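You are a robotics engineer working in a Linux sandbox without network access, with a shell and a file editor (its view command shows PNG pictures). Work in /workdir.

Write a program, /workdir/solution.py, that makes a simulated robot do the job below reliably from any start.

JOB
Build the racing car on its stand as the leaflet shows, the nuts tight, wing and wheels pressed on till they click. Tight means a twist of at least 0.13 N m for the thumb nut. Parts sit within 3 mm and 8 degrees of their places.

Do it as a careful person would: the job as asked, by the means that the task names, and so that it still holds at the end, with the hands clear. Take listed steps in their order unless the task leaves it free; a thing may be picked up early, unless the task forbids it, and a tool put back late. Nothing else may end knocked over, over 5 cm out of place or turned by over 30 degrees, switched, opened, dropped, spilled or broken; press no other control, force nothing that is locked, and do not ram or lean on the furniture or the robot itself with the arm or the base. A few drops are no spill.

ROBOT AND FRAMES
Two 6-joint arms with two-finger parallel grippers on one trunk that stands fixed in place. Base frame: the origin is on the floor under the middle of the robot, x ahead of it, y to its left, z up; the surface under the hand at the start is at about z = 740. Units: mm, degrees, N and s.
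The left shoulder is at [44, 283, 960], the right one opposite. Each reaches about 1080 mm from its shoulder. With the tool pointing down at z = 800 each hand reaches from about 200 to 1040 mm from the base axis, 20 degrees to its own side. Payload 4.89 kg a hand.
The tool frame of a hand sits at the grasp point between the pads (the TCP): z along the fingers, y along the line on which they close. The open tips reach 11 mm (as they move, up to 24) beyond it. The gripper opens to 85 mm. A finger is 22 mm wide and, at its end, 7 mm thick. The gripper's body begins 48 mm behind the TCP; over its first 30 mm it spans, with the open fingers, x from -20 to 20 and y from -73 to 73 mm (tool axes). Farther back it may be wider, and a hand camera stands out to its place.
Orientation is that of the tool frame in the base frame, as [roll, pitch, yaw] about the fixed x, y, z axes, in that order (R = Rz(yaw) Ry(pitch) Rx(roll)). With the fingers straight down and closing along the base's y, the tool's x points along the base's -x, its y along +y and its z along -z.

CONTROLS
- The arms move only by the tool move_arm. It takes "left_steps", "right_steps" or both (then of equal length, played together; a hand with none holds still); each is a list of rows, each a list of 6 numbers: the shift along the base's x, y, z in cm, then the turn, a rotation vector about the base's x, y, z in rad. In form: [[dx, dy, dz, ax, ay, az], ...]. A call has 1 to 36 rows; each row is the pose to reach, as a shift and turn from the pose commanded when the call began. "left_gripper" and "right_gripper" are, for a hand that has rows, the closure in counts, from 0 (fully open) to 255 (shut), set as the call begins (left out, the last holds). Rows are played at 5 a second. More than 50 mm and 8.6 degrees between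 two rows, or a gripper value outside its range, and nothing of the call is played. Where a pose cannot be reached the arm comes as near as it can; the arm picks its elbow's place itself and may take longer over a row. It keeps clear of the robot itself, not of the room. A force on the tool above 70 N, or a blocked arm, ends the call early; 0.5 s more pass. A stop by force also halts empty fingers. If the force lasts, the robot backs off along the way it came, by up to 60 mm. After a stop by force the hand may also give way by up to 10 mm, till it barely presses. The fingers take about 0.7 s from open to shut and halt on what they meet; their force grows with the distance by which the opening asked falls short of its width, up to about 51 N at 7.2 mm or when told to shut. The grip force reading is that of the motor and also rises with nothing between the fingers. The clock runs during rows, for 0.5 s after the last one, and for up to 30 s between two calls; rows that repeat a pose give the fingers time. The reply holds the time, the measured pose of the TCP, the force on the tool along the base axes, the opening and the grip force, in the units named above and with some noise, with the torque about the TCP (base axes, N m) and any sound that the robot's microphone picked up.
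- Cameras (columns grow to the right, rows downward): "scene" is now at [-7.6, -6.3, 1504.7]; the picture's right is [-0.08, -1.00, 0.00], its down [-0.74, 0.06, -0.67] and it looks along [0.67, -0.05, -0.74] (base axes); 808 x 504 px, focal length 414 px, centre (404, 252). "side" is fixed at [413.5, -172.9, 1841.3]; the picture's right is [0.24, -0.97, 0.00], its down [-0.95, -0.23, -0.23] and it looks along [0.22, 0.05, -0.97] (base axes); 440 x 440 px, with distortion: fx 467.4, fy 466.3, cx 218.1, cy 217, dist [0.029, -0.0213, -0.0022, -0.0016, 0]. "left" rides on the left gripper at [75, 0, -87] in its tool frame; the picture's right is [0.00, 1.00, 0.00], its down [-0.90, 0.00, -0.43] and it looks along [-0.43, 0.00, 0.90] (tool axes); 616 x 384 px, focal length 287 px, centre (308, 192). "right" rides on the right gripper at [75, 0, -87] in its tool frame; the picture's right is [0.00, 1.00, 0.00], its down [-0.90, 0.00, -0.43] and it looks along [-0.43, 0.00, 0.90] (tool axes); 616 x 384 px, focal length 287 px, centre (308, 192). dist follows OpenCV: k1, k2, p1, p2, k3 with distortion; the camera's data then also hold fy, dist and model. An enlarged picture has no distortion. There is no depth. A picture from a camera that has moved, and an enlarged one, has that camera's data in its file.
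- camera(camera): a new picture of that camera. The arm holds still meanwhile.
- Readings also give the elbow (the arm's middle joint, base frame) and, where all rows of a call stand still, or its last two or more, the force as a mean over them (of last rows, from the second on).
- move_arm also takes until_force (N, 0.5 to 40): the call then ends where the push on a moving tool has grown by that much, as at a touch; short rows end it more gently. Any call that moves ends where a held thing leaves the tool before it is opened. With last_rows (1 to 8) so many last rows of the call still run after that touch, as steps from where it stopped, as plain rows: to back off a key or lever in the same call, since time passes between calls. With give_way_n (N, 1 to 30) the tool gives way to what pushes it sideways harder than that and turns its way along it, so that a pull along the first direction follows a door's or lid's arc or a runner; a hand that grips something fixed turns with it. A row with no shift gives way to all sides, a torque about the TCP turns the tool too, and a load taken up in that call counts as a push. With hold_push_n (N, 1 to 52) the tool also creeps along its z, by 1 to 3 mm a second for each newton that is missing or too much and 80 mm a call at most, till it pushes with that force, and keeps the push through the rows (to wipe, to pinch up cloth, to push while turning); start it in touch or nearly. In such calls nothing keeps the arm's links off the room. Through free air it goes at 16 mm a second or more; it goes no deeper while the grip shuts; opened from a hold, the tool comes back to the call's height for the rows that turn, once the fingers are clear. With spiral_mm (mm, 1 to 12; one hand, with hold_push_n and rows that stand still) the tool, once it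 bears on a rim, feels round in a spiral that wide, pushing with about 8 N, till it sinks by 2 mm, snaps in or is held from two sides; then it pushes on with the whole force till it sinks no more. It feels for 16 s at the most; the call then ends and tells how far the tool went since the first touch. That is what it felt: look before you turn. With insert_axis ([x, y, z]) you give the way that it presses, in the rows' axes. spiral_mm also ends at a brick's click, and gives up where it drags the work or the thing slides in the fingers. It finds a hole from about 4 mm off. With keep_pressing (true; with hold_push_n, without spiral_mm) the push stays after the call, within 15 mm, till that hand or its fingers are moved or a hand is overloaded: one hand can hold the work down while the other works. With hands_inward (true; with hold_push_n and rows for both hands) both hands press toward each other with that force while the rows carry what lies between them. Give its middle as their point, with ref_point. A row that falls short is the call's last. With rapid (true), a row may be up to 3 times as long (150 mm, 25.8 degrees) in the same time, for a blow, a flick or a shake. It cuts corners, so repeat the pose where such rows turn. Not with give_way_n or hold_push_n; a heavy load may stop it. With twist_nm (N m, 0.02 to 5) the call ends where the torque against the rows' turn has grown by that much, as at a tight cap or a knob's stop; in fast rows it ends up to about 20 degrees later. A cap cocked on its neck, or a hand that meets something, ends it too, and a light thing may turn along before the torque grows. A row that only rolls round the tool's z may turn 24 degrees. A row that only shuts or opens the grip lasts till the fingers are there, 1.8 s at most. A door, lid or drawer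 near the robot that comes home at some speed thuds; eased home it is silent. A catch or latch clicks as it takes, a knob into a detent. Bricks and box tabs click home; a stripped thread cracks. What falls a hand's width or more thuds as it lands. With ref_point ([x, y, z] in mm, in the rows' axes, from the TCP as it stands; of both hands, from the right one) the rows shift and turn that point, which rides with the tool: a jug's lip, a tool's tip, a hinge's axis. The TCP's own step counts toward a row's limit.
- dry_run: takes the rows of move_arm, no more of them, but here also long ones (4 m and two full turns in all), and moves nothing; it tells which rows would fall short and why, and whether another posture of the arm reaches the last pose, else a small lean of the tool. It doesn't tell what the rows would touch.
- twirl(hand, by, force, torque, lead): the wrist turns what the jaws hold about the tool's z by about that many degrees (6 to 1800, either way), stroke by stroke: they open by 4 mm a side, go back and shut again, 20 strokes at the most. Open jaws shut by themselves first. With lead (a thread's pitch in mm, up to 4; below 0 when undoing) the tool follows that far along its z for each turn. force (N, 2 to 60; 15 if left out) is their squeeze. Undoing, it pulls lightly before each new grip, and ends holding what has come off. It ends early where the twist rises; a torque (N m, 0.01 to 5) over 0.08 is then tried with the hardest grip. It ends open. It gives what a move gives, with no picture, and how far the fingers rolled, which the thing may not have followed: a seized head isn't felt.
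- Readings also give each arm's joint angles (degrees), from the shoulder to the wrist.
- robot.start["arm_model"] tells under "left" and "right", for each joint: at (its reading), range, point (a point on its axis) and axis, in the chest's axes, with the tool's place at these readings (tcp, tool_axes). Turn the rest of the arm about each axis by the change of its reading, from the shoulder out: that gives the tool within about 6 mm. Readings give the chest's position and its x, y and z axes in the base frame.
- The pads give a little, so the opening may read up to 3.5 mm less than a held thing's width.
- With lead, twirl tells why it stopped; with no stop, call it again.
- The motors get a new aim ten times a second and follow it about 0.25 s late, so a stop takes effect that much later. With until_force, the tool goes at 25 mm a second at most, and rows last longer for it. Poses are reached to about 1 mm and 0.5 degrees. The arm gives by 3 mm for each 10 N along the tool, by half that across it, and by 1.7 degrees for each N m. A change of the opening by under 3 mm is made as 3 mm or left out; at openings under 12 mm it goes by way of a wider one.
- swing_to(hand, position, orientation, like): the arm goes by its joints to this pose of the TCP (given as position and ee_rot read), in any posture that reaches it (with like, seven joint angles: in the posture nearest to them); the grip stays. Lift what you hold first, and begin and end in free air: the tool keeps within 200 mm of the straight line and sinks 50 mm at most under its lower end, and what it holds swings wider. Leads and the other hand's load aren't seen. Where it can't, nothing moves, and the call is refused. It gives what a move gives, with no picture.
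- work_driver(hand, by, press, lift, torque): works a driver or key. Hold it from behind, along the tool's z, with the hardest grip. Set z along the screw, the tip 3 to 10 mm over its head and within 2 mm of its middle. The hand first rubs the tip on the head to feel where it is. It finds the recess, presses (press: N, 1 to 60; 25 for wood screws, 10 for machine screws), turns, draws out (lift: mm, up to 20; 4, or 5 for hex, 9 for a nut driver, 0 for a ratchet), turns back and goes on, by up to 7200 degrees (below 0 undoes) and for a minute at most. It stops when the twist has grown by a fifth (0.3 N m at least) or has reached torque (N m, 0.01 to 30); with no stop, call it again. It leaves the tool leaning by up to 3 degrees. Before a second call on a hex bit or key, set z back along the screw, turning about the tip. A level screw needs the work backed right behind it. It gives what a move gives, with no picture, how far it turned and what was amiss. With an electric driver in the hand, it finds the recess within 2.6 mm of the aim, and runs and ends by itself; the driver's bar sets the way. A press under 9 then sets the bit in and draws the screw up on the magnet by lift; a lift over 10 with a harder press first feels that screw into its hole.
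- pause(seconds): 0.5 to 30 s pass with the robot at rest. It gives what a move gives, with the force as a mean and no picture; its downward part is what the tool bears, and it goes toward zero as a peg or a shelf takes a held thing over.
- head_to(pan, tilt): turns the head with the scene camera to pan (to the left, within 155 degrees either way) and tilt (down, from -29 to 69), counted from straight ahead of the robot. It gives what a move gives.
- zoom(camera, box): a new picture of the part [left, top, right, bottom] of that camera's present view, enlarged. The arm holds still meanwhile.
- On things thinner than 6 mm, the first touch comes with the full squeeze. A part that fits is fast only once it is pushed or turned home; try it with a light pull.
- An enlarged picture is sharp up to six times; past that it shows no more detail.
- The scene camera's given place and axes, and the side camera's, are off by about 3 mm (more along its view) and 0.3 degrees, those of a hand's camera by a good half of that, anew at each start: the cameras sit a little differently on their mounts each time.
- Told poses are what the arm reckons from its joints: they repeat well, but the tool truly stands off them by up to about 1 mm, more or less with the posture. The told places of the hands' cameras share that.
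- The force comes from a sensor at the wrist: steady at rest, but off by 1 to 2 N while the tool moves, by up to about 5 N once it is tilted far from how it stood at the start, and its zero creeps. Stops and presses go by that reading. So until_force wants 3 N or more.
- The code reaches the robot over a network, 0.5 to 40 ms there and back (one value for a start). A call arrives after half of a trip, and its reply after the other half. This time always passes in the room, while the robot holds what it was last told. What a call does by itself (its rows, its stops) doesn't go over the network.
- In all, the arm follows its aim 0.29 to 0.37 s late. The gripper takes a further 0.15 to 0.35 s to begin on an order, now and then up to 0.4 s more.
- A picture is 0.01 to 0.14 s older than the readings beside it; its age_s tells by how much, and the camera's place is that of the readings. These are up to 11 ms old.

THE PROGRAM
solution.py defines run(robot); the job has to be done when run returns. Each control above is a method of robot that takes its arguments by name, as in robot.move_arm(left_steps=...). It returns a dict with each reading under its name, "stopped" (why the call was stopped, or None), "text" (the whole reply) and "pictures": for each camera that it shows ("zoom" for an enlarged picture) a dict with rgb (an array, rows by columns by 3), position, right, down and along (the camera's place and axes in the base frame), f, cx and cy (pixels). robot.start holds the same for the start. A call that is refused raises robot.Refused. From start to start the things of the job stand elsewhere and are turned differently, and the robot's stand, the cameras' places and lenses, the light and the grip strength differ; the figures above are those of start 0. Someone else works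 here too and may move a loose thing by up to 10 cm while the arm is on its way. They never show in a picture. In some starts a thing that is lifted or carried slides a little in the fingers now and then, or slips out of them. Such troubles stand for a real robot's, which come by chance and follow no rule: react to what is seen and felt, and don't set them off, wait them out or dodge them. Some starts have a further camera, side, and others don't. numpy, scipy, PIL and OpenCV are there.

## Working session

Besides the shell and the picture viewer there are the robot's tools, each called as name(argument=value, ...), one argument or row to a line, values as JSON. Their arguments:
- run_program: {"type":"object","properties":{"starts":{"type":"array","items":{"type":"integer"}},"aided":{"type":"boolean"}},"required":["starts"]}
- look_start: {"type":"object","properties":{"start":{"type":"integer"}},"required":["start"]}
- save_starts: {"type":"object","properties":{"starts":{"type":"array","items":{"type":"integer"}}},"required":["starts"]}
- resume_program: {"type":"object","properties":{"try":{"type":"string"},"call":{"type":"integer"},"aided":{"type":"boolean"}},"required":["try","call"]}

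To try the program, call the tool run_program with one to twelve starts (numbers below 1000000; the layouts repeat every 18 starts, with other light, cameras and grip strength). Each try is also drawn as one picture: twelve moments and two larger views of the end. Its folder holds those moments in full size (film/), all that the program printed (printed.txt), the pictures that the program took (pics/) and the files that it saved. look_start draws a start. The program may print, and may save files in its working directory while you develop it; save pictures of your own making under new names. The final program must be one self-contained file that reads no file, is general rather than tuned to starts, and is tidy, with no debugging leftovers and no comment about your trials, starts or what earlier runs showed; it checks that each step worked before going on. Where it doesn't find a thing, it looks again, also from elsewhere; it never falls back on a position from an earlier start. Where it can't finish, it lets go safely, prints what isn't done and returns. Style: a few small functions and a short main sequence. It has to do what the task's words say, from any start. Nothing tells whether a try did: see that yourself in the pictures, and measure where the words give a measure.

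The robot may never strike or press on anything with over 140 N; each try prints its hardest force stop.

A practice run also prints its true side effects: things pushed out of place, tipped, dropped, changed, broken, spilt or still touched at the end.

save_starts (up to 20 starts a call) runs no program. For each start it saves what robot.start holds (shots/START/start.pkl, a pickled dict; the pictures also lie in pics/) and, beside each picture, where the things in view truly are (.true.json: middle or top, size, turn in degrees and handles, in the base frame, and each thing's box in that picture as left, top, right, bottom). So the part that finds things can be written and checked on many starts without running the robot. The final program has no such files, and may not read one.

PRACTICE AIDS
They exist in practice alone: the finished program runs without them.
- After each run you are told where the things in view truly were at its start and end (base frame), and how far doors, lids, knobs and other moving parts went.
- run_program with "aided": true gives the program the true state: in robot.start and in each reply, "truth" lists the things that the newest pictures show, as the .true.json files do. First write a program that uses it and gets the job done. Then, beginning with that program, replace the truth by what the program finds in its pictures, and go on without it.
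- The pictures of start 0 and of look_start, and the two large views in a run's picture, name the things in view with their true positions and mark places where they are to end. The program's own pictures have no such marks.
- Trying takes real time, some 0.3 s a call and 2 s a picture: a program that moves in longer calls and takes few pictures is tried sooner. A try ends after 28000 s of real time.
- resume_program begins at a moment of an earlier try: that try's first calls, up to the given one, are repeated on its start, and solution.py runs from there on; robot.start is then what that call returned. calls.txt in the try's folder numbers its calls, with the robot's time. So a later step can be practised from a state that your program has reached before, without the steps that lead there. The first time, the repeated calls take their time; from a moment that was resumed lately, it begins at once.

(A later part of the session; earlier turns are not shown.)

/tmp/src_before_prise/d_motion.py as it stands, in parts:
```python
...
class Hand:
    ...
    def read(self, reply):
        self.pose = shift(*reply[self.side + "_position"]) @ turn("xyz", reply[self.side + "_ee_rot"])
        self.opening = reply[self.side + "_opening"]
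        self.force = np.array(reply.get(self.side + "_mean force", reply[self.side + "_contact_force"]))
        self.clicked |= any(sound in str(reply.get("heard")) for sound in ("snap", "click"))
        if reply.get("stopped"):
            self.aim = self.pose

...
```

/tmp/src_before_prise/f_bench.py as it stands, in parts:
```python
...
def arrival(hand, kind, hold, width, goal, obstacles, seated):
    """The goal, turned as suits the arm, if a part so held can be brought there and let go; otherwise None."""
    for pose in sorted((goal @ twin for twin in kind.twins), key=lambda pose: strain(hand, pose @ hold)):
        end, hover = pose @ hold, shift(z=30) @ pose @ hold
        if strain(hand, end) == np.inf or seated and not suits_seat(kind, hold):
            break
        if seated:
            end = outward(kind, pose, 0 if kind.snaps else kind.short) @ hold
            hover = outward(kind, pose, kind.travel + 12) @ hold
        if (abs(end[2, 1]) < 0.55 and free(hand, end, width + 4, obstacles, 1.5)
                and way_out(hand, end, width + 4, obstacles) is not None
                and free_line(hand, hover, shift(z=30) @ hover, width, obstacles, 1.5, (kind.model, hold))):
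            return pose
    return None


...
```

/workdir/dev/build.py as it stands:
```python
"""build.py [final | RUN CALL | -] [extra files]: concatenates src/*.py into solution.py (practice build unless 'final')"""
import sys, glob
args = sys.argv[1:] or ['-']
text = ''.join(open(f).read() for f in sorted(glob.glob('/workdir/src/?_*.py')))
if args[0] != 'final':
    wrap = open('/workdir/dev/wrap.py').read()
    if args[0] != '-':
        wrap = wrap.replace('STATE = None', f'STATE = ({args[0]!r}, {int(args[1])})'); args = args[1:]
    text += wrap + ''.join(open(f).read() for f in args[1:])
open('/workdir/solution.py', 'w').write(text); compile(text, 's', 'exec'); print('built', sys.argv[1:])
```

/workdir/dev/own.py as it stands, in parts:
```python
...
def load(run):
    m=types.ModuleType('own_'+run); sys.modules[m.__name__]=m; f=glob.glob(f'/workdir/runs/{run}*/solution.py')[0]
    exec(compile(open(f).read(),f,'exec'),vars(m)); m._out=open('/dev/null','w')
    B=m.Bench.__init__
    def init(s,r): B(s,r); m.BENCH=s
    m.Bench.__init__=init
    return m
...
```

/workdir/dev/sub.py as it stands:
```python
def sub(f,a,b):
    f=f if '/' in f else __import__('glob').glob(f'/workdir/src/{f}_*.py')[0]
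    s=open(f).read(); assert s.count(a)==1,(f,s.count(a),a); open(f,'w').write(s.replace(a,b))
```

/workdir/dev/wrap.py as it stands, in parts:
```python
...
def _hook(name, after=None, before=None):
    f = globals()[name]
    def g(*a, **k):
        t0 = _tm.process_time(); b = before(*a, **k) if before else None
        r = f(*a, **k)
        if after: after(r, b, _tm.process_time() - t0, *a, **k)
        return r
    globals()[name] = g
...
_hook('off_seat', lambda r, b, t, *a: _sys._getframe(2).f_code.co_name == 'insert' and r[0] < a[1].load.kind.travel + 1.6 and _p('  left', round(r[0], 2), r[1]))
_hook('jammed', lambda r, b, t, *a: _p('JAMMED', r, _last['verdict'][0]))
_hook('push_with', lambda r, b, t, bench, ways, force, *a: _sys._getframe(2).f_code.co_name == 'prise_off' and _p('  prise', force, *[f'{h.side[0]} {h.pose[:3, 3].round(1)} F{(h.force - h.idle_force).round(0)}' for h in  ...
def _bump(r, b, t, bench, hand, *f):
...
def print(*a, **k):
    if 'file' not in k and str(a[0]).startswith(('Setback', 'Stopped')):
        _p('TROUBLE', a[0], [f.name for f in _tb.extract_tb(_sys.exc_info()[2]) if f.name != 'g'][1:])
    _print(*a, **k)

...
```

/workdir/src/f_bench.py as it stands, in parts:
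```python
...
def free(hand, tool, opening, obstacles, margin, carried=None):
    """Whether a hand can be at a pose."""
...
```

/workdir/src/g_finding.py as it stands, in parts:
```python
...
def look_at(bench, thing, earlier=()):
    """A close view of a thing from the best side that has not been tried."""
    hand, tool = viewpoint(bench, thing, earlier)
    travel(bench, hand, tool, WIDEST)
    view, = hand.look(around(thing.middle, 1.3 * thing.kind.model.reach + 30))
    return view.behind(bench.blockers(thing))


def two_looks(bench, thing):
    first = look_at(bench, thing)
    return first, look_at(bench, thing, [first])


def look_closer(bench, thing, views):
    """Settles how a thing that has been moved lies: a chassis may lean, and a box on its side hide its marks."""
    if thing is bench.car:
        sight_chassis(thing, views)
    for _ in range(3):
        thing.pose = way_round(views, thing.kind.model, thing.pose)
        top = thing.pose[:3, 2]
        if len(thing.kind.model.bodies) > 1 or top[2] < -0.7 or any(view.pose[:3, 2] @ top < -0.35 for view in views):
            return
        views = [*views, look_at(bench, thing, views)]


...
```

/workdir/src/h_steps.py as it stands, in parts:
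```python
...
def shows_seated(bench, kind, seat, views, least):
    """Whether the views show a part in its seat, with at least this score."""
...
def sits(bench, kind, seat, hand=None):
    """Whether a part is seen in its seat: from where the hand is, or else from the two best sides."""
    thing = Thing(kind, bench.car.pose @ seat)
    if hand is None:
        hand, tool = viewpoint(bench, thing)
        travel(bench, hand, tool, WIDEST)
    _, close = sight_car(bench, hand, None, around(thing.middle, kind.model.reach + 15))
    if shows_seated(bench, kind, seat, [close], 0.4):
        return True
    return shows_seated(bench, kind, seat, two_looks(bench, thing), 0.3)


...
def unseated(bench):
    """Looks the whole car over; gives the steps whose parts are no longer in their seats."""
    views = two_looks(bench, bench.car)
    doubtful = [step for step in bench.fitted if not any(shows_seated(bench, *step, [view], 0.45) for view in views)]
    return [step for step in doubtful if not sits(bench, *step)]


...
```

```bash
cd /workdir; sed 's/  */ /g; s/array//g' runs/063_start115/log.txt | grep -v "\['stops so far: [0-9], the hardest at [0-9]* N'\]" | awk -F'[][ ]' '$2>=726' | cut -c1-200 | awk '!/prise 58/ || $0 ~ /81[0-9]\.0\]\]/' | head -60; tail -1 runs/063_start115/log.txt; cd dev; python3 - <<'E'
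import pickle
L=pickle.load(open('/workdir/runs/063_start115/log.pkl','rb'))
for i in [*range(731,737)]+[i for i,(n,a,r) in enumerate(L) if i>740 and 'passed its limit' in (r.get('stopped') or '')]:
    n,a,r=L[i]; print(i,n,r['t'],r['right_position'],r['right_contact_force'],r['left_position'],r['left_contact_force'],(r.get('stopped') or '')[:200],r.get('heard'),[(t['centre'],t['yaw'],t['tilt']) for t in r['truth'] if t['name'] in('front bumper','car chassis')])
E
```

```text
[728 1935s] prise 58 r [516.6 -91.6 797.1] F[ -8. -1. -25.] l [618.4 -68.2 832.9] F[ 9. 0. 58.] [[538.0, -84.0, 810.0]]
[730 1956s] prise 58 r [516. -91.6 798.1] F[-11. 2. -25.] l [618.3 -68.2 833. ] F[ 9. 0. 58.] [[538.0, -84.0, 810.0]]
[732 1978s] prise 58 r [515.8 -91.6 798.7] F[ -8. -1. -25.] l [618.4 -68.2 832.9] F[10. 0. 58.] [[539.0, -84.0, 811.0]]
[733 1981s] ! pause ['stops so far: 1, the hardest at 193 N', 'stopped (right hand): the force on the tool passed its limit at 193 N (the readings are from after the stop); ']
[741 1991s] TROUBLE Setback: the bumper is stuck on its pins. ['fit', 'prise_off']
[749 2010s] JAMMED True 0.5032517665977493
[753 2016s] car right [ 6.29 -0.29 0.33 -0.01 -0. 0.32] 0.43
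[763 2032s] car right [-0.27 0.01 0.17 -0. 0. -0.08] 0.44
[771 2057s] feel False goal-pose [0.51 0.3 0.02] F [0.4 1.7 1.6]
[772 2062s] feel True goal-pose [ 0.63 0.12 14.69] F [-0.2 -0.2 0. ]
[773 2063s] prise 10 r [521.2 -89.9 787.9] F[ 0. -0. -2.] l [616.6 -68. 833.5] F[0. 1. 4.] [[535.0, -82.0, 806.0]]
[775 2065s] prise 20 r [521.7 -90.1 788.2] F[-2. -1. -7.] l [616.9 -68.3 833.4] F[ 1. 3. 11.] [[536.0, -82.0, 806.0]]
[777 2067s] prise 30 r [522.1 -90.5 788.1] F[ -2. -2. -11.] l [617.2 -68.6 833.3] F[-1. 5. 19.] [[536.0, -83.0, 806.0]]
[779 2070s] prise 40 r [522.2 -90.6 788.1] F[ -3. -1. -14.] l [617.2 -68.6 833.2] F[ 1. 5. 27.] [[536.0, -83.0, 806.0]]
[781 2072s] prise 50 r [522.2 -90.7 788.2] F[ -2. -1. -17.] l [617.2 -68.6 833.1] F[-1. 6. 35.] [[536.0, -83.0, 806.0]]
[799 2248s] prise 58 r [523. -90.9 792.3] F[-10. 2. -27.] l [617.9 -68.4 832.8] F[ 9. 0. 59.] [[537.0, -83.0, 810.0]]
[801 2270s] prise 58 r [523.1 -91.4 792.5] F[ -7. -0. -24.] l [618. -68.4 832.8] F[10. 0. 57.] [[538.0, -83.0, 810.0]]
[803 2292s] prise 58 r [522.9 -91.3 793.2] F[-10. -1. -26.] l [618. -68.4 832.8] F[ 9. 1. 59.] [[538.0, -83.0, 811.0]]
[804 2294s] ! pause ['heard: thud, thud', 'stops so far: 2, the hardest at 193 N', 'stopped (right hand): the force on the tool passed its limit at 173 N (the readings are from after the stop); ']
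[807 2298s] TROUBLE Setback: the bumper is stuck on its pins. ['fit', 'prise_off']
[815 2317s] JAMMED True 0.4994230690153316
[819 2323s] car right [ 6.68 3.07 1.72 1.79 -0.09 2.46] 0.58
[829 2341s] car right [0.6 2.15 0.13 0.01 0.02 0.18] 0.59
[839 2358s] car right [ 0.26 3. 1.76 1.56 0.03 -0.3 ] 0.56
[851 2378s] car right [ 1.06 2.31 1.84 1.49 -0.07 -0.48] 0.58
[861 2395s] car right [ 0.18 1.44 0.28 0.01 0.01 -0.19] 0.57
[869 2420s] feel True goal-pose [-0.08 0.4 -1.66] F [0.5 1.4 1.9]
[870 2426s] feel True goal-pose [ 0.99 -0.18 9.01] F [-0.5 0.4 0.3]
[871 2427s] prise 10 r [521.3 -87.9 793.6] F[-0. 0. -3.] l [617.7 -66.5 836.1] F[-0. 1. 5.] [[536.0, -80.0, 813.0]]
[873 2429s] prise 20 r [521.4 -88.1 794. ] F[-1. -1. -7.] l [617.8 -66.7 836. ] F[-0. 4. 12.] [[536.0, -81.0, 813.0]]
[875 2431s] prise 30 r [522.4 -88.3 793.8] F[ -3. -2. -11.] l [617.9 -67.3 835.5] F[-1. 4. 20.] [[536.0, -81.0, 812.0]]
[877 2434s] prise 40 r [522.3 -88.6 794. ] F[ -2. -2. -14.] l [617.9 -67.5 835.3] F[ 2. 5. 26.] [[537.0, -81.0, 812.0]]
[879 2436s] prise 50 r [522.9 -88.8 793.6] F[ -4. -2. -19.] l [618.6 -67.3 833.6] F[ 1. 5. 32.] [[537.0, -81.0, 811.0]]
[881 2438s] prise 58 r [522.9 -89.5 793.2] F[ -5. -3. -23.] l [618.9 -67.6 833.4] F[ 1. 7. 41.] [[537.0, -82.0, 811.0]]
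[883 2460s] prise 58 r [523.2 -89.5 792.8] F[ -6. -1. -26.] l [619.1 -67.6 833.1] F[ 5. 6. 46.] [[538.0, -82.0, 811.0]]
[884 2470s] ! pause ['stops so far: 3, the hardest at 193 N', 'stopped (right hand): the force on the tool passed its limit at 182 N (the readings are from after the stop); ']
[885 2471s] prise 58 r [516.1 -94.6 767.5] F[ 0. -0. -0.] l [618.7 -68.8 835.4] F[-0. 2. 14.] [[540.0, -85.0, 812.0]]
[887 2493s] prise 58 r [515.2 -94.4 772.2] F[-0. 0. -0.] l [618.7 -69.1 835.3] F[-3. 7. 23.] [[540.0, -85.0, 812.0]]
[891 2536s] ! move_arm ['stops so far: 4, the hardest at 193 N', 'stopped in row 3 (left hand): the force on the tool passed its limit at 74 N (the readings are from after the ']
[891 2536s] prise 58 r [515.4 -95. 780.2] F[-0. 0. -0.] l [618.8 -69.6 835.7] F[-5. 13. 41.] [[540.0, -85.0, 812.0]]
[893 2558s] prise 58 r [515.2 -94.9 784.6] F[ 0. 0. -0.] l [619.3 -70.9 835.6] F[-3. 5. 14.] [[540.0, -87.0, 812.0]]
[895 2579s] prise 58 r [514.7 -94.5 788.4] F[ 0. 0. -0.] l [619.5 -71.1 835.4] F[-4. 9. 22.] [[540.0, -87.0, 811.0]]
[897 2601s] prise 58 r [515.6 -94.3 793.1] F[ 0. 0. -0.] l [619.7 -70.5 834.9] F[-3. 12. 29.] [[541.0, -87.0, 810.0]]
[903 2666s] prise 58 r [514.7 -95. 802.8] F[ -2. -1. -10.] l [619.5 -69.1 834.1] F[ 4. 8. 49.] [[541.0, -88.0, 811.0]]
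[918 2708s] spot bumper [[424.0, 299.0, 740.0, 0.0]] 4.6s
[927 2732s] askew 0.40 [453.4 279. 750. 111.5 111.4 -28.1] 4s
[927 2732s] confirm bumper 0 False 0.40 v3 [423.8 299.1 740. 0. ] moved [0. 0.] true-est [ 116.2 -385.1 63.8] yaw 93.0 tilt 0
[927 2732s] spot bumper [[459.0, 269.0, 740.0, 90.0]] 4.4s
[936 2761s] askew 0.43 [457. 292.8 758.7 56.7 -22.5 39.1] 4s
[936 2761s] confirm bumper 0 False 0.43 v3 [459.4 268.7 740. 89.9] moved [0. 0.] true-est [ 80.6 -354.7 63.8] yaw 93.0 tilt 0
[936 2761s] spot bumper [] 4.1s
[936 2761s] spot bumper [[1040.0, -341.0, 750.0, -74.0]] 5.4s
[946 2791s] askew 0.42 [1057.2 -268.4 729.4 8.1 68.7 27.5] 4s
[946 2791s] confirm bumper 90 False 0.42 v3 [1040.4 -340.8 750. -73.9] moved [0. 0.] true-est [-508.6 254.9 62. ] yaw 93.0 tilt 0
[946 2791s] spot bumper [[684.0, 272.0, 750.0, 42.0]] 6.7s
[956 2820s] askew 0.51 [686. 293.1 728.8 86.1 111.3 -52.3] 4s
[956 2820s] confirm bumper 90 False 0.51 v3 [684.2 271.7 750. 42.1] moved [0. 0.] true-est [-144.2 -349.6 62. ] yaw 93.0 tilt 0
[956 2820s] spot bumper [[595.0, 255.0, 750.0, 124.0]] 6.2s
[965 2845s] askew 0.51 [639.7 260.9 729.3 -74.7 74.6 65.5] 4s
[965 2845s] confirm bumper 90 False 0.51 v3 [594.7 255.4 750. 124.3] moved [0. 0.] true-est [ -54.7 -349.6 62. ] yaw 93.0 tilt 0
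[1090 3146s] END real 6774 cpu 169
731 pause 1977.0 [515.9, -91.6, 798.6] [-11.3, 1.5, -22.1] [618.4, -68.2, 832.9] [10.4, 0.9, 60.0]  None [([539.0, -84.0, 811.0], 91.0, 1), ([666.0, -90.0, 810.0], -89.0, 0)]
732 move_arm 1978.2 [515.8, -91.6, 798.7] [-8.1, -1.1, -22.9] [618.4, -68.2, 832.9] [10.2, 1.3, 60.4]  None [([539.0, -84.0, 811.0], 91.0, 1), ([666.0, -90.0, 810.0], -89.0, 0)]
733 pause 1981.2 [505.6, -96.9, 764.4] [-0.1, -0.2, 1.8] [625.0, -66.9, 843.8] [-0.3, 0.1, 1.4] stopped (right hand): the force on the tool passed its limit at 193 N (the readings are from after the stop); the commanded pose is now the measured one None [([542.0, -83.0, 806.0], 90.0, 0), ([670.0, -90.0, 810.0], -90.0, 0)]
734 move_arm 1982.4 [505.2, -96.9, 763.8] [0.9, 0.7, 11.4] [626.7, -63.2, 860.7] [0.4, 1.3, 1.3]  None [([542.0, -83.0, 806.0], 90.0, 0), ([670.0, -90.0, 810.0], -90.0, 0)]
735 move_arm 1983.6 [505.1, -96.8, 764.0] [2.8, -0.9, 9.5] [626.7, -63.3, 860.5] [0.2, 1.4, 1.3]  None [([542.0, -83.0, 806.0], 90.0, 0), ([670.0, -90.0, 810.0], -90.0, 0)]
736 move_arm 1984.8 [504.5, -97.0, 764.1] [2.0, -0.6, 4.3] [626.7, -63.3, 860.5] [0.2, 1.3, 1.3]  None [([542.0, -83.0, 806.0], 90.0, 0), ([670.0, -90.0, 810.0], -90.0, 0)]
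804 pause 2294.5 [515.8, -97.3, 767.5] [0.7, -0.2, 1.5] [624.4, -69.0, 843.6] [-0.3, 0.2, 3.2] stopped (right hand): the force on the tool passed its limit at 173 N (the readings are from after the stop); the commanded pose is now the measured one thud, thud [([541.0, -87.0, 812.0], 93.0, 2), ([669.0, -89.0, 812.0], -87.0, 2)]
884 pause 2469.6 [516.0, -94.9, 767.5] [0.4, 0.5, 1.3] [618.9, -68.8, 835.5] [3.2, 1.9, 7.2] stopped (right hand): the force on the tool passed its limit at 182 N (the readings are from after the stop); the commanded pose is now the measured one None [([541.0, -85.0, 812.0], 92.0, 2), ([669.0, -89.0, 812.0], -88.0, 2)]
891 move_arm 2535.9 [515.4, -95.0, 780.2] [0.2, 0.2, 1.4] [618.8, -69.6, 835.7] [-0.1, -1.5, 8.1] stopped in row 3 (left hand): the force on the tool passed its limit at 74 N (the readings are from after the stop); the commanded pose is now the measured one None [([540.0, -85.0, 812.0], 92.0, 2), ([668.0, -89.0, 812.0], -88.0, 2)]
```

```bash
cd /workdir; cp -r src /tmp/src_with_prise; cp /tmp/src_before_prise/*.py src/; cd dev; cat > /tmp/e.py <<'E'
from sub import sub
sub('f','free(hand, end, width + 4, obstacles, 1.5)','free(hand, end, width + 4, obstacles, 1.4)')
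sub('h','''    first = look_at(bench, thing)
    return shows_seated(bench, kind, seat, [first, look_at(bench, thing, [first])], 0.3)
''','''    return shows_seated(bench, kind, seat, two_looks(bench, thing), 0.3)
''')
sub('h','''    first = look_at(bench, bench.car)
    views = first, look_at(bench, bench.car, [first])
''','''    views = two_looks(bench, bench.car)
''')
sub('g','''def look_closer(''','''def two_looks(bench, thing):
    first = look_at(bench, thing)
    return first, look_at(bench, thing, [first])


def look_closer(''')
s=open('wrap.py').read(); s=''.join(l for l in s.splitlines(True) if not l.startswith(("_hook('jammed'","_hook('push_with'"))); open('wrap.py','w').write(s)
E
PYTHONPATH=.:$PYTHONPATH python3 /tmp/e.py; python3 build.py -; grep -c 'near, far = ' ../src/f_bench.py
for r in 057_start114 057_start115 054_start102; do echo == $r; awk '/SEAT bumper/{on=1} on' ../runs/$r/log.txt | grep -E '  car |snap|SEAT|TROUBLE|picked|JUMP|bump ' | sed 's/  */ /g; s/array//g; s/-0\. /0 /g' | cut -c1-80 | head -42; done
```

```text
built ['-']
1
== 057_start114
[669 1419s] SEAT bumper True 3 0.87 [0 0 -0.6 -0.3 0. 0.7] 
[677 1438s] picked wheel 55.6
[681 1444s] car right [ 0.07 -0.04 -0.32 0 -0.01 0.56] 0.62
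[694 1470s] ! move_arm ['heard: snap']
[702 1481s] car right [ 0.52 -0.36 -0.49 0 -0.05 0.85] 0.66
[702 1481s] SEAT wheel True 3 0.59 [-0.2 -0.7 -1. 0.3 -3. -0.2] 
[710 1499s] picked wheel 55.6
[714 1504s] car left [-0.13 -0.32 -0.54 0. 0.01 0.92] 0.64
[729 1532s] ! move_arm ['heard: snap']
[732 1539s] TROUBLE Setback: the left arm cannot reach that far. ['fit', 'let_go
[732 1539s] TROUBLE Setback: the left arm cannot reach that far. ['recover', 'dr
[732 1539s] TROUBLE Setback: the left arm cannot reach that far. ['recover', 'dr
[732 1539s] TROUBLE Setback: the left arm cannot reach that far. ['recover', 'dr
[732 1539s] TROUBLE Setback: the left arm cannot reach that far. ['recover', 'dr
[732 1539s] TROUBLE Setback: the left arm cannot reach that far. ['recover', 'dr
[732 1539s] TROUBLE Setback: the left arm cannot reach that far. ['recover', 'dr
[732 1539s] TROUBLE Setback: the left arm cannot reach that far. ['recover', 'dr
[732 1539s] TROUBLE Stopped because the left arm cannot reach that far. Not done
[732 1539s] TROUBLE Setback: the left arm cannot reach that far. ['stand_back', 
[732 1539s] TROUBLE Setback: the left arm cannot reach that far. ['recover', 'dr
[732 1539s] TROUBLE Setback: the left arm cannot reach that far. ['recover', 'dr
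[732 1539s] TROUBLE Setback: the left arm cannot reach that far. ['recover', 'dr
[732 1539s] TROUBLE Setback: the left arm cannot reach that far. ['recover', 'dr
[732 1539s] TROUBLE Setback: the left arm cannot reach that far. ['recover', 'dr
[732 1539s] TROUBLE Setback: the left arm cannot reach that far. ['recover', 'dr
[732 1539s] TROUBLE Setback: the left arm cannot reach that far. ['recover', 'dr
== 057_start115
[381 905s] SEAT bumper True 3 0.72 [ 0.4 0.6 -0.2 -0.1 -0.5 0.5] 
[388 920s] picked wheel 55.9
[392 925s] car right [-0.16 0.28 0.3 -0.01 0.01 0.1 ] 0.62
[398 933s] car right [ 0.15 -0.15 0.03 0 -0.01 0.95] 0.59
[404 940s] car right [ 0.01 -0.01 0.21 -0.01 0. 0.92] 0.54
[410 948s] car right [ 0.26 -0.14 0.07 -0.01 0. 0.9 ] 0.61
[419 958s] car right [ 0.1 -0.04 0.08 -0.01 0. 1. ] 0.59
[427 967s] car right [ 0.41 -0.26 -0.07 -0.01 0. 0.95] 0.57
[433 975s] car right [ 0.11 -0.39 0.08 -0.01 0 1.09] 0.57
[439 982s] car right [-0.02 -0.28 0.11 -0.01 0.01 1.08] 0.65
[445 990s] car right [ 0.31 -0.21 0.2 -0.01 0 1.06] 0.66
[454 1000s] car right [ 0.23 -0.24 0.17 -0.01 0.01 1.04] 0.58
[460 1007s] car right [ 0.36 -0.09 0.14 -0.01 0.01 1. ] 0.61
[469 1017s] car right [ 0.31 -0.08 0.06 0 0.01 1.04] 0.64
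[475 1024s] car right [ 0.32 -0.23 -0.18 -0.01 0.01 1.09] 0.62
[484 1035s] car right [ 0.29 0.1 -0.05 0 0.01 1. ] 0.64
[491 1042s] car right [ 0.49 -0.11 -0.1 -0.01 0.01 1.03] 0.60
[501 1064s] ! move_arm ['heard: snap']
[509 1072s] car right [ 1.34 -0.59 0.28 0. 0.01 0.09] 0.63
[509 1072s] SEAT wheel True 3 0.59 [-0.2 -0.7 -1.3 0.5 -2.9 -0.3] 
[517 1090s] picked wheel 55.6
[521 1094s] car left [ 1.91 -0.42 0.26 0.01 0.01 -0.12] 0.66
[532 1118s] ! move_arm ['heard: snap']
[540 1126s] car left [ 2.13 0.38 0.29 0.01 0 -0.82] 0.64
[540 1126s] SEAT wheel True 3 0.54 [ 0.2 -1. -0.9 0. 2.5 0.3] 
[548 1144s] picked wheel 55.9
[552 1148s] car right [ 1.44 -0.4 0.42 -0.01 -0.01 -0.9 ] 0.62
[558 1156s] car right [ 1.63 -0.51 0.27 0 -0.01 -0.9 ] 0.62
[571 1182s] ! move_arm ['heard: snap']
[579 1190s] car right [ 1.65 -0.63 0.41 0.01 0.02 -0.81] 0.62
[579 1190s] bump 261 0.37 [-2.02 1.52 0.3 ]
[579 1190s] SEAT wheel True 3 0.55 [-0.2 -0.7 -1.3 0.6 -1.7 -0.2] 
[587 1206s] picked wheel 55.6
[591 1210s] car left [ 2.48 0.02 0.7 0.02 -0.01 -0.63] 0.57
[606 1238s] ! move_arm ['heard: snap']
[614 1248s] car left [ 3.28 0.41 1.09 0 -0.01 0.68] 0.61
[614 1248s] bump 277 0.12 [ 2.48 0.27 -1.41]
[614 1248s] SEAT wheel True 3 0.48 [ 0.2 -0.5 -1.6 0.1 3.5 0.3] 
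[618 1258s] car right [ 2.54 -0.08 0.65 -0.01 0.01 0.8 ] 0.54
[628 1274s] car right [ 0.92 -0.02 -0.05 0 0. -0.12] 0.57
[638 1287s] car right [ 0.59 0.37 0.17 0.01 0.07 -0.12] 0.55
[638 1287s] bump 484 0.46 [-0.48 0.12 0.23]
== 054_start102
[848 1944s] SEAT bumper True 3 0.80 [0 0 -0.2 0. 0 0.6] true-est [ 1.1 -0.1 -1.1
[855 1962s] picked wheel 55.7
[858 1974s] TROUBLE Setback: dropped on purpose. ['fit', 'insert']
[886 2030s] picked wheel 55.3
[890 2038s] car right [-0.21 0.15 0.13 -0.01 -0.01 0.38] 0.62
[899 2048s] car right [ 0.1 -0.05 0.07 0. 0.01 0.77] 0.62
[918 2081s] ! move_arm ['heard: snap']
[932 2098s] car right [-0.67 0.41 0.01 0.02 0 0.35] 0.64
[932 2098s] SEAT wheel True 3 0.66 [ 0. -1.5 -0.5 -0.6 -0.6 0 ] true-est [-0.3 -
[940 2115s] picked wheel 55.7
[944 2119s] car left [-0.41 0.4 0.03 0.02 0.01 0.07] 0.58
[953 2131s] car left [-0.59 0.26 0.01 0.01 0. -0.89] 0.64
[961 2140s] car left [-0.32 0.06 0.13 0.03 0. -0.94] 0.62
[967 2147s] car left [-0.49 0.35 0.02 0.03 0.01 -0.96] 0.66
[976 2158s] car left [-0.63 0.16 0.05 0.01 0.01 -1.09] 0.61
[985 2168s] car left [-0.42 0.22 -0.08 -0.01 0.01 -0.91] 0.60
[1010 2211s] ! move_arm ['heard: snap']
[1017 2220s] JUMP [638.0, 56.0, 795.0] [762.0, 60.0, 811.0]
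[1026 2230s] car left [ 0.04 -0.96 -0.36 0 -0.01 -0.52] 0.65
[1026 2230s] SEAT wheel True 3 0.52 [ 0.2 -0.3 -2. 0. 3.3 0.4] true-est [0 1.8 -
[1034 2247s] picked wheel 55.7
[1037 2260s] TROUBLE Setback: dropped on purpose. ['fit', 'insert']
[1063 2327s] picked wheel 56.0
[1067 2333s] car right [-0.67 0.09 0.15 0.05 0. -0.59] 0.56
[1071 2342s] TROUBLE Setback: the left arm finds no free way. ['fit', 'press_hom
[1096 2392s] picked wheel 54.7
[1100 2400s] car right [-0.59 0.15 0.32 -0.02 -0.02 -0.79] 0.58
[1120 2437s] ! move_arm ['heard: snap']
[1135 2455s] car right [-0.91 0.09 0.29 0 -0.02 -0.74] 0.57
[1135 2455s] bump 208 0.31 [ 1.05 0.74 -0.79]
[1135 2455s] SEAT wheel True 3 0.60 [0 -1.6 -0.6 -0.7 -0.4 -0.1] true-est [ 0.3 
[1143 2472s] picked wheel 56.0
[1147 2476s] car left [-0.61 -0.36 0.15 -0.02 -0.02 -0.97] 0.52
[1167 2512s] ! move_arm ['heard: snap']
[1183 2532s] car left [ 0.01 -1.21 -0.33 0 0.02 -0.03] 0.58
[1183 2532s] bump 244 0.25 [-1.64 -0.29 -0.01]
[1183 2532s] SEAT wheel True 3 0.47 [ 0.1 -0.3 -1.8 -0.1 0.8 0.2] true-est [-0.4
[1187 2540s] car right [-0.55 -0.5 -0.13 0 0 0. ] 0.55
[1194 2553s] UNSEATED []
```

```bash
cd /workdir/dev; cat > t_ev.py <<'E'
import pickle,sys,glob,numpy as np
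for spec in sys.argv[1:]:
    run,a,b=spec.split('@'); L=pickle.load(open(glob.glob(f'/workdir/runs/{run}*/log.pkl')[0],'rb')); print('==',run)
    for i in range(int(a),min(int(b),len(L))):
        n,k,r=L[i]; T={t['name']:t for t in r.get('truth') or []}
        f=lambda nm:(lambda t:t and (*np.int32(t['centre']).tolist(),int(t['yaw']),t['tilt']))(T.get(nm))
        if 'left_position' not in r: continue
        g=lambda s:f"{s[0]}{np.round(r[s+'_position'],1).tolist()} F{np.round(r[s+'_contact_force']).astype(int).tolist()} o{r[s+'_opening']:.0f}"
        print(i,n[:4],r['t'],g('left'),g('right'),f('front bumper'),f('car chassis'),r.get('heard') or '',(r.get('stopped') or '')[:20])
E
python3 t_ev.py 054_start102@1007@1020 054_start101@906@916 061_start14@152@159 | sed 's/, /,/g'
```

```text
== 054_start102
1007 move 2206.9 l[867.0,134.7,807.3] F[0,22,-2] o56 r[736.0,87.0,846.8] F[-2,-14,26] o0 (638,62,791,-90,0) (762,60,810,-91,0)  
1008 move 2208.2 l[866.8,134.5,806.8] F[2,24,-2] o56 r[735.9,87.0,846.8] F[-1,-15,27] o0 (638,62,791,-90,0) (762,60,810,-91,0)  
1009 move 2209.6 l[866.9,134.1,806.8] F[0,26,-2] o56 r[735.9,87.0,846.7] F[-2,-16,31] o0 (638,62,791,-90,0) (763,60,810,-91,0)  
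1010 move 2210.9 l[867.0,133.6,807.1] F[2,29,-2] o56 r[736.0,87.0,846.7] F[-2,-16,33] o0 (638,62,791,-90,0) (763,60,810,-91,0) snap 
1011 move 2212.2 l[867.0,133.6,807.2] F[2,31,-2] o56 r[736.0,87.1,846.7] F[-3,-19,35] o0 (638,62,791,-90,0) (763,60,810,-91,0)  
1012 move 2213.6 l[867.0,133.6,807.0] F[2,26,-2] o56 r[735.9,86.9,846.8] F[3,-12,25] o0 (638,62,791,-90,0) (763,60,810,-91,0)  
1013 move 2214.9 l[866.9,133.7,806.9] F[2,17,-2] o56 r[735.2,86.6,846.7] F[7,-2,10] o0 (638,62,791,-90,0) (763,60,810,-91,0)  
1014 move 2216.2 l[866.9,133.8,806.9] F[0,10,-2] o56 r[734.7,86.7,846.8] F[4,-2,5] o0 (638,62,791,-90,0) (763,60,810,-91,0)  
1015 move 2217.5 l[866.9,133.9,806.9] F[1,5,-2] o56 r[734.7,86.7,846.8] F[3,-2,3] o0 (638,62,791,-90,0) (763,60,810,-91,0)  
1016 move 2218.9 l[866.9,134.0,806.9] F[1,3,-2] o56 r[734.0,86.6,846.8] F[0,-2,2] o0 (638,62,791,-90,0) (763,60,810,-91,0)  
1017 move 2220.2 l[866.2,134.4,807.1] F[-1,5,0] o56 r[733.7,86.1,846.8] F[1,-2,0] o0 (638,56,795,-90,0) (762,60,811,-90,0)  
1018 move 2221.5 l[866.6,133.9,807.1] F[3,0,-2] o56 r[733.8,86.1,846.9] F[1,-2,0] o0 (635,54,796,-91,0) (763,60,811,-91,0)  
1019 move 2222.8 l[866.6,134.0,807.1] F[2,-2,-2] o56 r[733.8,86.1,846.8] F[0,-2,0] o0 (635,54,796,-91,0) (763,60,811,-91,0)  
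== 054_start101
906 move 2151.3 l[814.8,-14.4,807.2] F[1,6,-1] o56 r[684.4,-65.7,845.8] F[1,-4,12] o0 (587,-89,791,-90,180) (711,-90,810,-90,0)  
907 move 2152.7 l[815.3,-14.8,807.2] F[1,8,0] o56 r[684.6,-65.2,845.7] F[0,-5,14] o0 (587,-88,791,-90,180) (711,-90,810,-91,0)  
908 move 2154.0 l[815.5,-14.8,807.3] F[-1,14,0] o56 r[684.7,-65.1,845.8] F[-2,-7,18] o0 (587,-88,791,-90,180) (711,-90,810,-91,0)  
909 move 2155.3 l[815.6,-14.9,807.4] F[-2,17,0] o56 r[684.6,-65.0,845.8] F[-1,-9,20] o0 (587,-88,791,-90,180) (711,-90,810,-91,0)  
910 move 2156.6 l[815.5,-15.6,807.5] F[1,17,0] o56 r[684.6,-65.0,845.8] F[-1,-9,22] o0 (587,-88,791,-90,180) (711,-90,810,-91,0)  
911 move 2157.9 l[815.6,-15.9,807.6] F[-2,22,0] o56 r[684.6,-65.0,845.7] F[-2,-9,24] o0 (587,-88,791,-90,180) (711,-90,810,-91,0)  
912 move 2159.2 l[815.8,-16.0,807.8] F[-1,24,-1] o56 r[684.6,-64.9,845.7] F[-1,-12,28] o0 (587,-90,792,-91,180) (711,-90,810,-91,0)  
913 move 2160.6 l[815.8,-16.8,807.5] F[-1,27,1] o56 r[684.6,-64.9,845.7] F[-1,-12,30] o0 (588,-92,793,-79,179) (711,-90,810,-91,0) snap 
914 move 2161.9 l[815.8,-16.9,807.5] F[0,30,-1] o56 r[684.7,-64.9,845.7] F[-2,-13,32] o0 (587,-92,793,-79,178) (711,-90,810,-91,0)  
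915 move 2163.2 l[815.8,-16.9,807.5] F[2,24,-1] o56 r[684.6,-64.9,845.7] F[4,-10,23] o0 (587,-92,793,-79,178) (711,-90,810,-91,0)  
== 061_start14
152 move 503.4 l[546.7,-75.1,815.6] F[0,0,0] o0 r[708.7,-43.6,807.4] F[-2,0,4] o20 (593,-42,791,92,0) (718,-40,811,-89,0)  
153 move 511.2 l[546.7,-75.1,815.6] F[0,0,0] o0 r[708.5,-43.7,807.4] F[-1,0,2] o20 (593,-42,791,92,0) (718,-40,811,-89,0)  
154 move 512.5 l[557.4,-74.0,815.7] F[1,0,0] o0 r[708.5,-43.7,807.4] F[-2,0,1] o20 (594,-48,793,102,1) (718,-40,811,-89,0)  
155 move 514.3 l[568.9,-74.4,815.3] F[0,1,-1] o0 r[708.5,-43.7,807.4] F[0,1,0] o20 (594,-46,793,103,0) (718,-40,811,-89,0)  
156 move 515.3 l[546.8,-74.6,815.5] F[0,0,0] o0 r[708.5,-43.7,807.4] F[-1,0,0] o20 (594,-46,793,103,1) (718,-40,811,-89,0)  
157 paus 523.8 l[547.0,-74.5,815.4] F[0,0,0] o0 r[708.6,-43.7,807.4] F[-2,0,1] o20 (597,-48,798,91,0) (718,-40,811,-89,0)  
```

```bash
cd /workdir/runs; for f in $(ls -d 02[1-5]_* 04[5-7]_* 05[0-7]_* 060_* 061_*); do [ -f $f/log.txt ] || continue; l=$(grep -a -m3 'SEAT bumper' $f/log.txt | sed 's/  */ /g; s/SEAT bumper//; s/true-est.*//' | cut -c1-70 | tr '\n' '|'); p=$(grep -a 'plan bumper seat' $f/log.txt | tail -1 | sed 's/  */ /g; s/array//g; s/.*seat//' | cut -c1-40); [ -n "$l" ] && echo "$f $p $l"; done; grep -a 'block\|WEDGE' 061_start14/log.txt | sed 's/  */ /g' | cut -c1-150 | tail -16
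```

```text
021_start9  ('right', 0, 0, ([ -0. , -43.5, 9.5]),  [377 888s]  0.78 [ 0.05 0.33 -0.32 -0.11 -0.35 0.18] |
022_start9  ('right', 0, 0, ([ -0. , -43.5, 9.5]),  [377 888s]  True 3 0.78 [ 0.3 0.3 -0.2 -0.1 -0.1 -0.7] |
025_start21  ('right', 0, 0, ([ -0. , -43.5, 9.5]),  [404 881s]  True 3 0.73 [-0.1 0.2 -0.4 -0.1 -0.4 0.9] |
025_start25  ('right', 0, 0, ([ -0. , -43.5, 9.5]),  [429 965s]  True 3 0.74 [ 0.4 0.8 -0.4 0. -0.2 -0.3] |
045_start43  ('right', 0, 0, ([ -0. , -43.5, 9.5]),  [371 874s]  True 3 0.73 [-0. 0.2 -0.8 0.2 -0.2 0.3] |
045_start50  ('right', 0, 0, ([ -0. , -43.5, 9.5]),  [470 1006s]  True 3 0.76 [ 0.3 0.7 -0.5 -0.2 -0.2 -0.3] |
045_start53  ('right', 0, 0, ([ -0. , -43.5, 9.5]),  [462 1073s]  True 3 0.76 [ 0.4 0.4 -0.5 0. -0.4 0.9] |
047_start54  ('right', 0, 0, ([ -0. , -43.5, 9.5]),  [485 1097s]  True 3 0.74 [ 0.1 0.2 -0.5 -0.1 0. -0.8] |
047_start55  ('right', 0, 0, ([ -0. , -43.5, 9.5]),  [747 1492s]  True 3 0.68 [ 0.3 0.4 -0. -0.4 -0.3 -0. ] |
047_start56  ('right', 0, 0, ([ -0. , -43.5, 9.5]),  [1192 1949s]  False 9 0.50 [ 3.2 0.6 3.1 1.9 -0.8 0.3] |
047_start59  ('right', 0, 0, ([ -0. , -43.5, 9.5]),  [507 1096s]  True 3 0.71 [ 0.4 0.3 -0.5 -0. -0.4 1.1] |
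047_start60  ('left', 0, 0, ([ -0. , -43.5, 9.5]), ( [520 1135s]  True 3 0.83 [-0.1 -0.5 -0.8 0.1 -0. -0.2] |
050_start13  ('right', 0, 0, ([ -0. , -45.5, 11.5]), [105 166s]  True 3 0.81 [-0. -0.3 -0.1 -0.1 -0. 0.7] |
050_start14  ('left', 0, 0, ([ -0. , -45.5, 11.5]),  [101 159s]  True 3 0.82 [ 0.1 0.3 -0.1 -0. 0.2 0.6] |
050_start16  ('right', 0, 0, ([ -0. , -45.5, 11.5]), [105 169s]  True 3 0.83 [-0. 0.1 -0.7 -0.3 -0.8 0.1] |
050_start3  ('right', 0, 0, ([ -0. , -45.5, 11.5]), [114 171s]  True 3 0.78 [ 0.1 0. -0.1 -0.2 -0.2 0.3] |
050_start8  ('left', 0, 0, ([ -0. , -45.5, 11.5]),  [104 163s]  True 3 0.87 [ 0.1 -0.3 -0.2 0.3 1.2 0.1] |
050_start9  ('right', 0, 0, ([ -0. , -45.5, 11.5]), [105 167s]  True 3 0.80 [ 0.1 0.3 -0.1 -0.1 -0.2 -0. ] |
051_start75  ('right', 0, 0, ([ -0. , -45.5, 11.5]), [406 926s]  True 3 0.80 [ 0.2 -0. 0.5 -0.1 -0.3 0.3] |
051_start76  ('left', 0, 0, ([ -0. , -45.5, 11.5]),  [634 1412s]  True 3 0.82 [-0.2 0.1 0.1 0. -0. -0.4] |
051_start82  ('right', 0, 1, ([ -0. , -45.5, 11.5]), [1035 1892s]  True 3 0.81 [-0.3 0.6 -0.5 -0.5 0.5 -0.6] |
051_start83  ('right', 0, 0, ([ -0. , -45.5, 11.5]), [542 1150s]  True 3 0.79 [ 0.3 0.4 0.3 0. -0.5 -0.5] |
054_start101  ('right', 0, 0, ([ -0. , -45.5, 12. ]), [705 1671s]  True 3 0.82 [-0.1 0.1 0.1 -0.1 -0.1 0.6] |
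054_start102  ('right', 0, 0, ([ -0. , -45.5, 12. ]), [848 1944s]  True 3 0.80 [-0. -0. -0.2 0. -0. 0.6] |
055_start110  ('right', 0, 0, ([ -0. , -45.5, 12. ]), [535 1190s]  True 3 0.87 [0.1 0.1 0. 1.2 0.6 0.6] |
055_start111  ('right', 0, 0, ([ -0. , -45.5, 12. ]), [421 946s]  True 3 0.83 [ 0.1 0.1 -0.1 -0.1 0.1 -0. ] |
057_start112  ('left', 0, 0, ([ -0. , -45.5, 12. ]),  [535 1244s]  True 3 0.80 [-0. 0.3 0.2 -0. 0.1 -0. ] |
057_start113  ('right', 0, 0, ([ -0. , -45.5, 12. ]), [501 1158s]  True 3 0.83 [-0.2 0.2 0.1 0. -0.1 0.1] |
057_start114  ('left', 0, 0, ([ -0. , -45.5, 12. ]),  [669 1419s]  True 3 0.87 [-0. -0. -0.6 -0.3 0. 0.7] |
057_start115  ('right', 15, 15, ([ -0. , -44.5, 10.3] [381 905s]  True 3 0.72 [ 0.4 0.6 -0.2 -0.1 -0.5 0.5] |[644 1295s]  False 10 0.46 [-2.2 0.3 5.2 0.5 -1.2 0.5] |
057_start116  ('right', 15, 15, ([ -0. , -44.5, 10.3] [407 968s]  True 3 0.66 [ 0. 0.8 -0.3 0.4 -0.2 1.6] |
057_start117  ('right', 0, 0, ([ -0. , -45.5, 12. ]), [466 1131s]  True 3 0.79 [-0.4 0.3 -0.5 0.1 0.1 -0.7] |
060_start13  ('right', 0, 0, ([ -0. , -45.5, 12. ]), [61 89s]  True 3 0.81 [-0.2 0.3 0.1 -0.2 0.1 0.4] |
060_start14  ('left', 0, 0, ([ -0. , -45.5, 12. ]),  [59 85s]  True 3 0.83 [ 0.3 0.4 0.2 -0.2 0.1 0.3] |
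060_start3  ('right', 0, 0, ([ -0. , -45.5, 12. ]), [59 87s]  True 3 0.79 [-0.3 -0.1 -0.4 -0.1 -0.1 -0.6] |
060_start9  ('right', 0, 0, ([ -0. , -45.5, 12. ]), [59 86s]  True 3 0.81 [ 0. 0.2 -0.3 -0.1 0.1 -0. ] |
061_start14  ('left', 0, 0, ([ -0. , -45.5, 12. ]),  [61 87s]  True 3 0.79 [-0.3 0.4 0. -0.1 0.1 -0.3] |
061_start9  ('right', 0, 0, ([ -0. , -45.5, 12. ]), [61 86s]  True 3 0.78 [-0.2 0.6 -0.4 0.1 -0. -0.5] |
[75 140s] block 0 L True [-1.8 0.1 0.2] [[-125, 0, -20, -2], [-125, 0, -19, -2], [-124, 0, -19, -2], [-125, 0, -20, -1]]
[81 168s] block 1 R True [-1.8 0.3 -0.3] [[-124, 0, -20, 2], [-124, 0, -19, 2], [-124, 0, -19, 2], [-125, -1, -20, 2]]
[87 196s] block 2 M True [-1.8 0.2 -0.6] [[-124, -1, -19, 0], [-124, -1, -19, 0], [-125, -1, -20, 0], [-124, -1, -20, 0]]
[93 225s] block 3 E True [0.9 0.2 0.1] [[-124, -2, -20, 0], [-124, -2, -20, 0], [-125, -1, -20, 0], [-125, -1, -20, 0]]
[99 254s] block 4 R True [-0.8 0.3 -0.1] [[-125, -1, -20, 2], [-125, -1, -19, 2], [-124, -1, -19, 2], [-124, -1, -20, 2]]
[105 283s] block 5 M True [-1.6 0.8 -0.3] [[-124, -1, -20, 0], [-124, -1, -20, 0], [-124, -1, -20, 0], [-124, -1, -19, 0]]
[111 311s] block 6 M True [-1.7 1.1 0.4] [[-124, -1, -19, 0], [-124, -1, -20, 0], [-124, -1, -20, 0], [-125, -1, -20, 0]]
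[117 340s] block 7 M True [-1.1 0.1 -0.1] [[-124, -1, -19, 0], [-124, -1, -19, 0], [-124, -1, -19, 1], [-124, -1, -20, 0]]
[123 368s] block 8 E True [-0.5 1.9 0.4] [[-124, -2, -20, 0], [-124, -2, -20, 0], [-125, -2, -20, 0], [-124, -2, -19, 0]]
[129 397s] block 9 M True [-0.6 -0.1 -0.3] [[-124, -2, -19, 0], [-124, -2, -20, 0], [-124, -2, -20, 0], [-125, -2, -20, 0]]
[135 426s] block 10 L True [-1.3 -0.1 0.1] [[-125, -2, -20, -2], [-125, -2, -20, -2], [-125, -2, -20, -2], [-125, -1, -19, -1]]
[141 454s] block 11 E True [-1. 0.9 -0.6] [[-125, -2, -19, -1], [-125, -2, -19, -1], [-125, -2, -19, -1], [-125, -2, -19, -1]]
[147 483s] block 12 L True [-0.6 1.3 -0.6] [[-124, -2, -20, -2], [-124, -2, -20, -2], [-124, -2, -20, -2], [-124, -2, -20, -2]]
[153 511s] block 13 R False [-0.8 0.4 0.3] [[-124, -2, -20, 2], [-124, -2, -19, 1], [-125, -2, -20, 1], [-125, -2, -20, 1]]
[157 524s] WEDGE R still [-121, -8, -13, 0]
```

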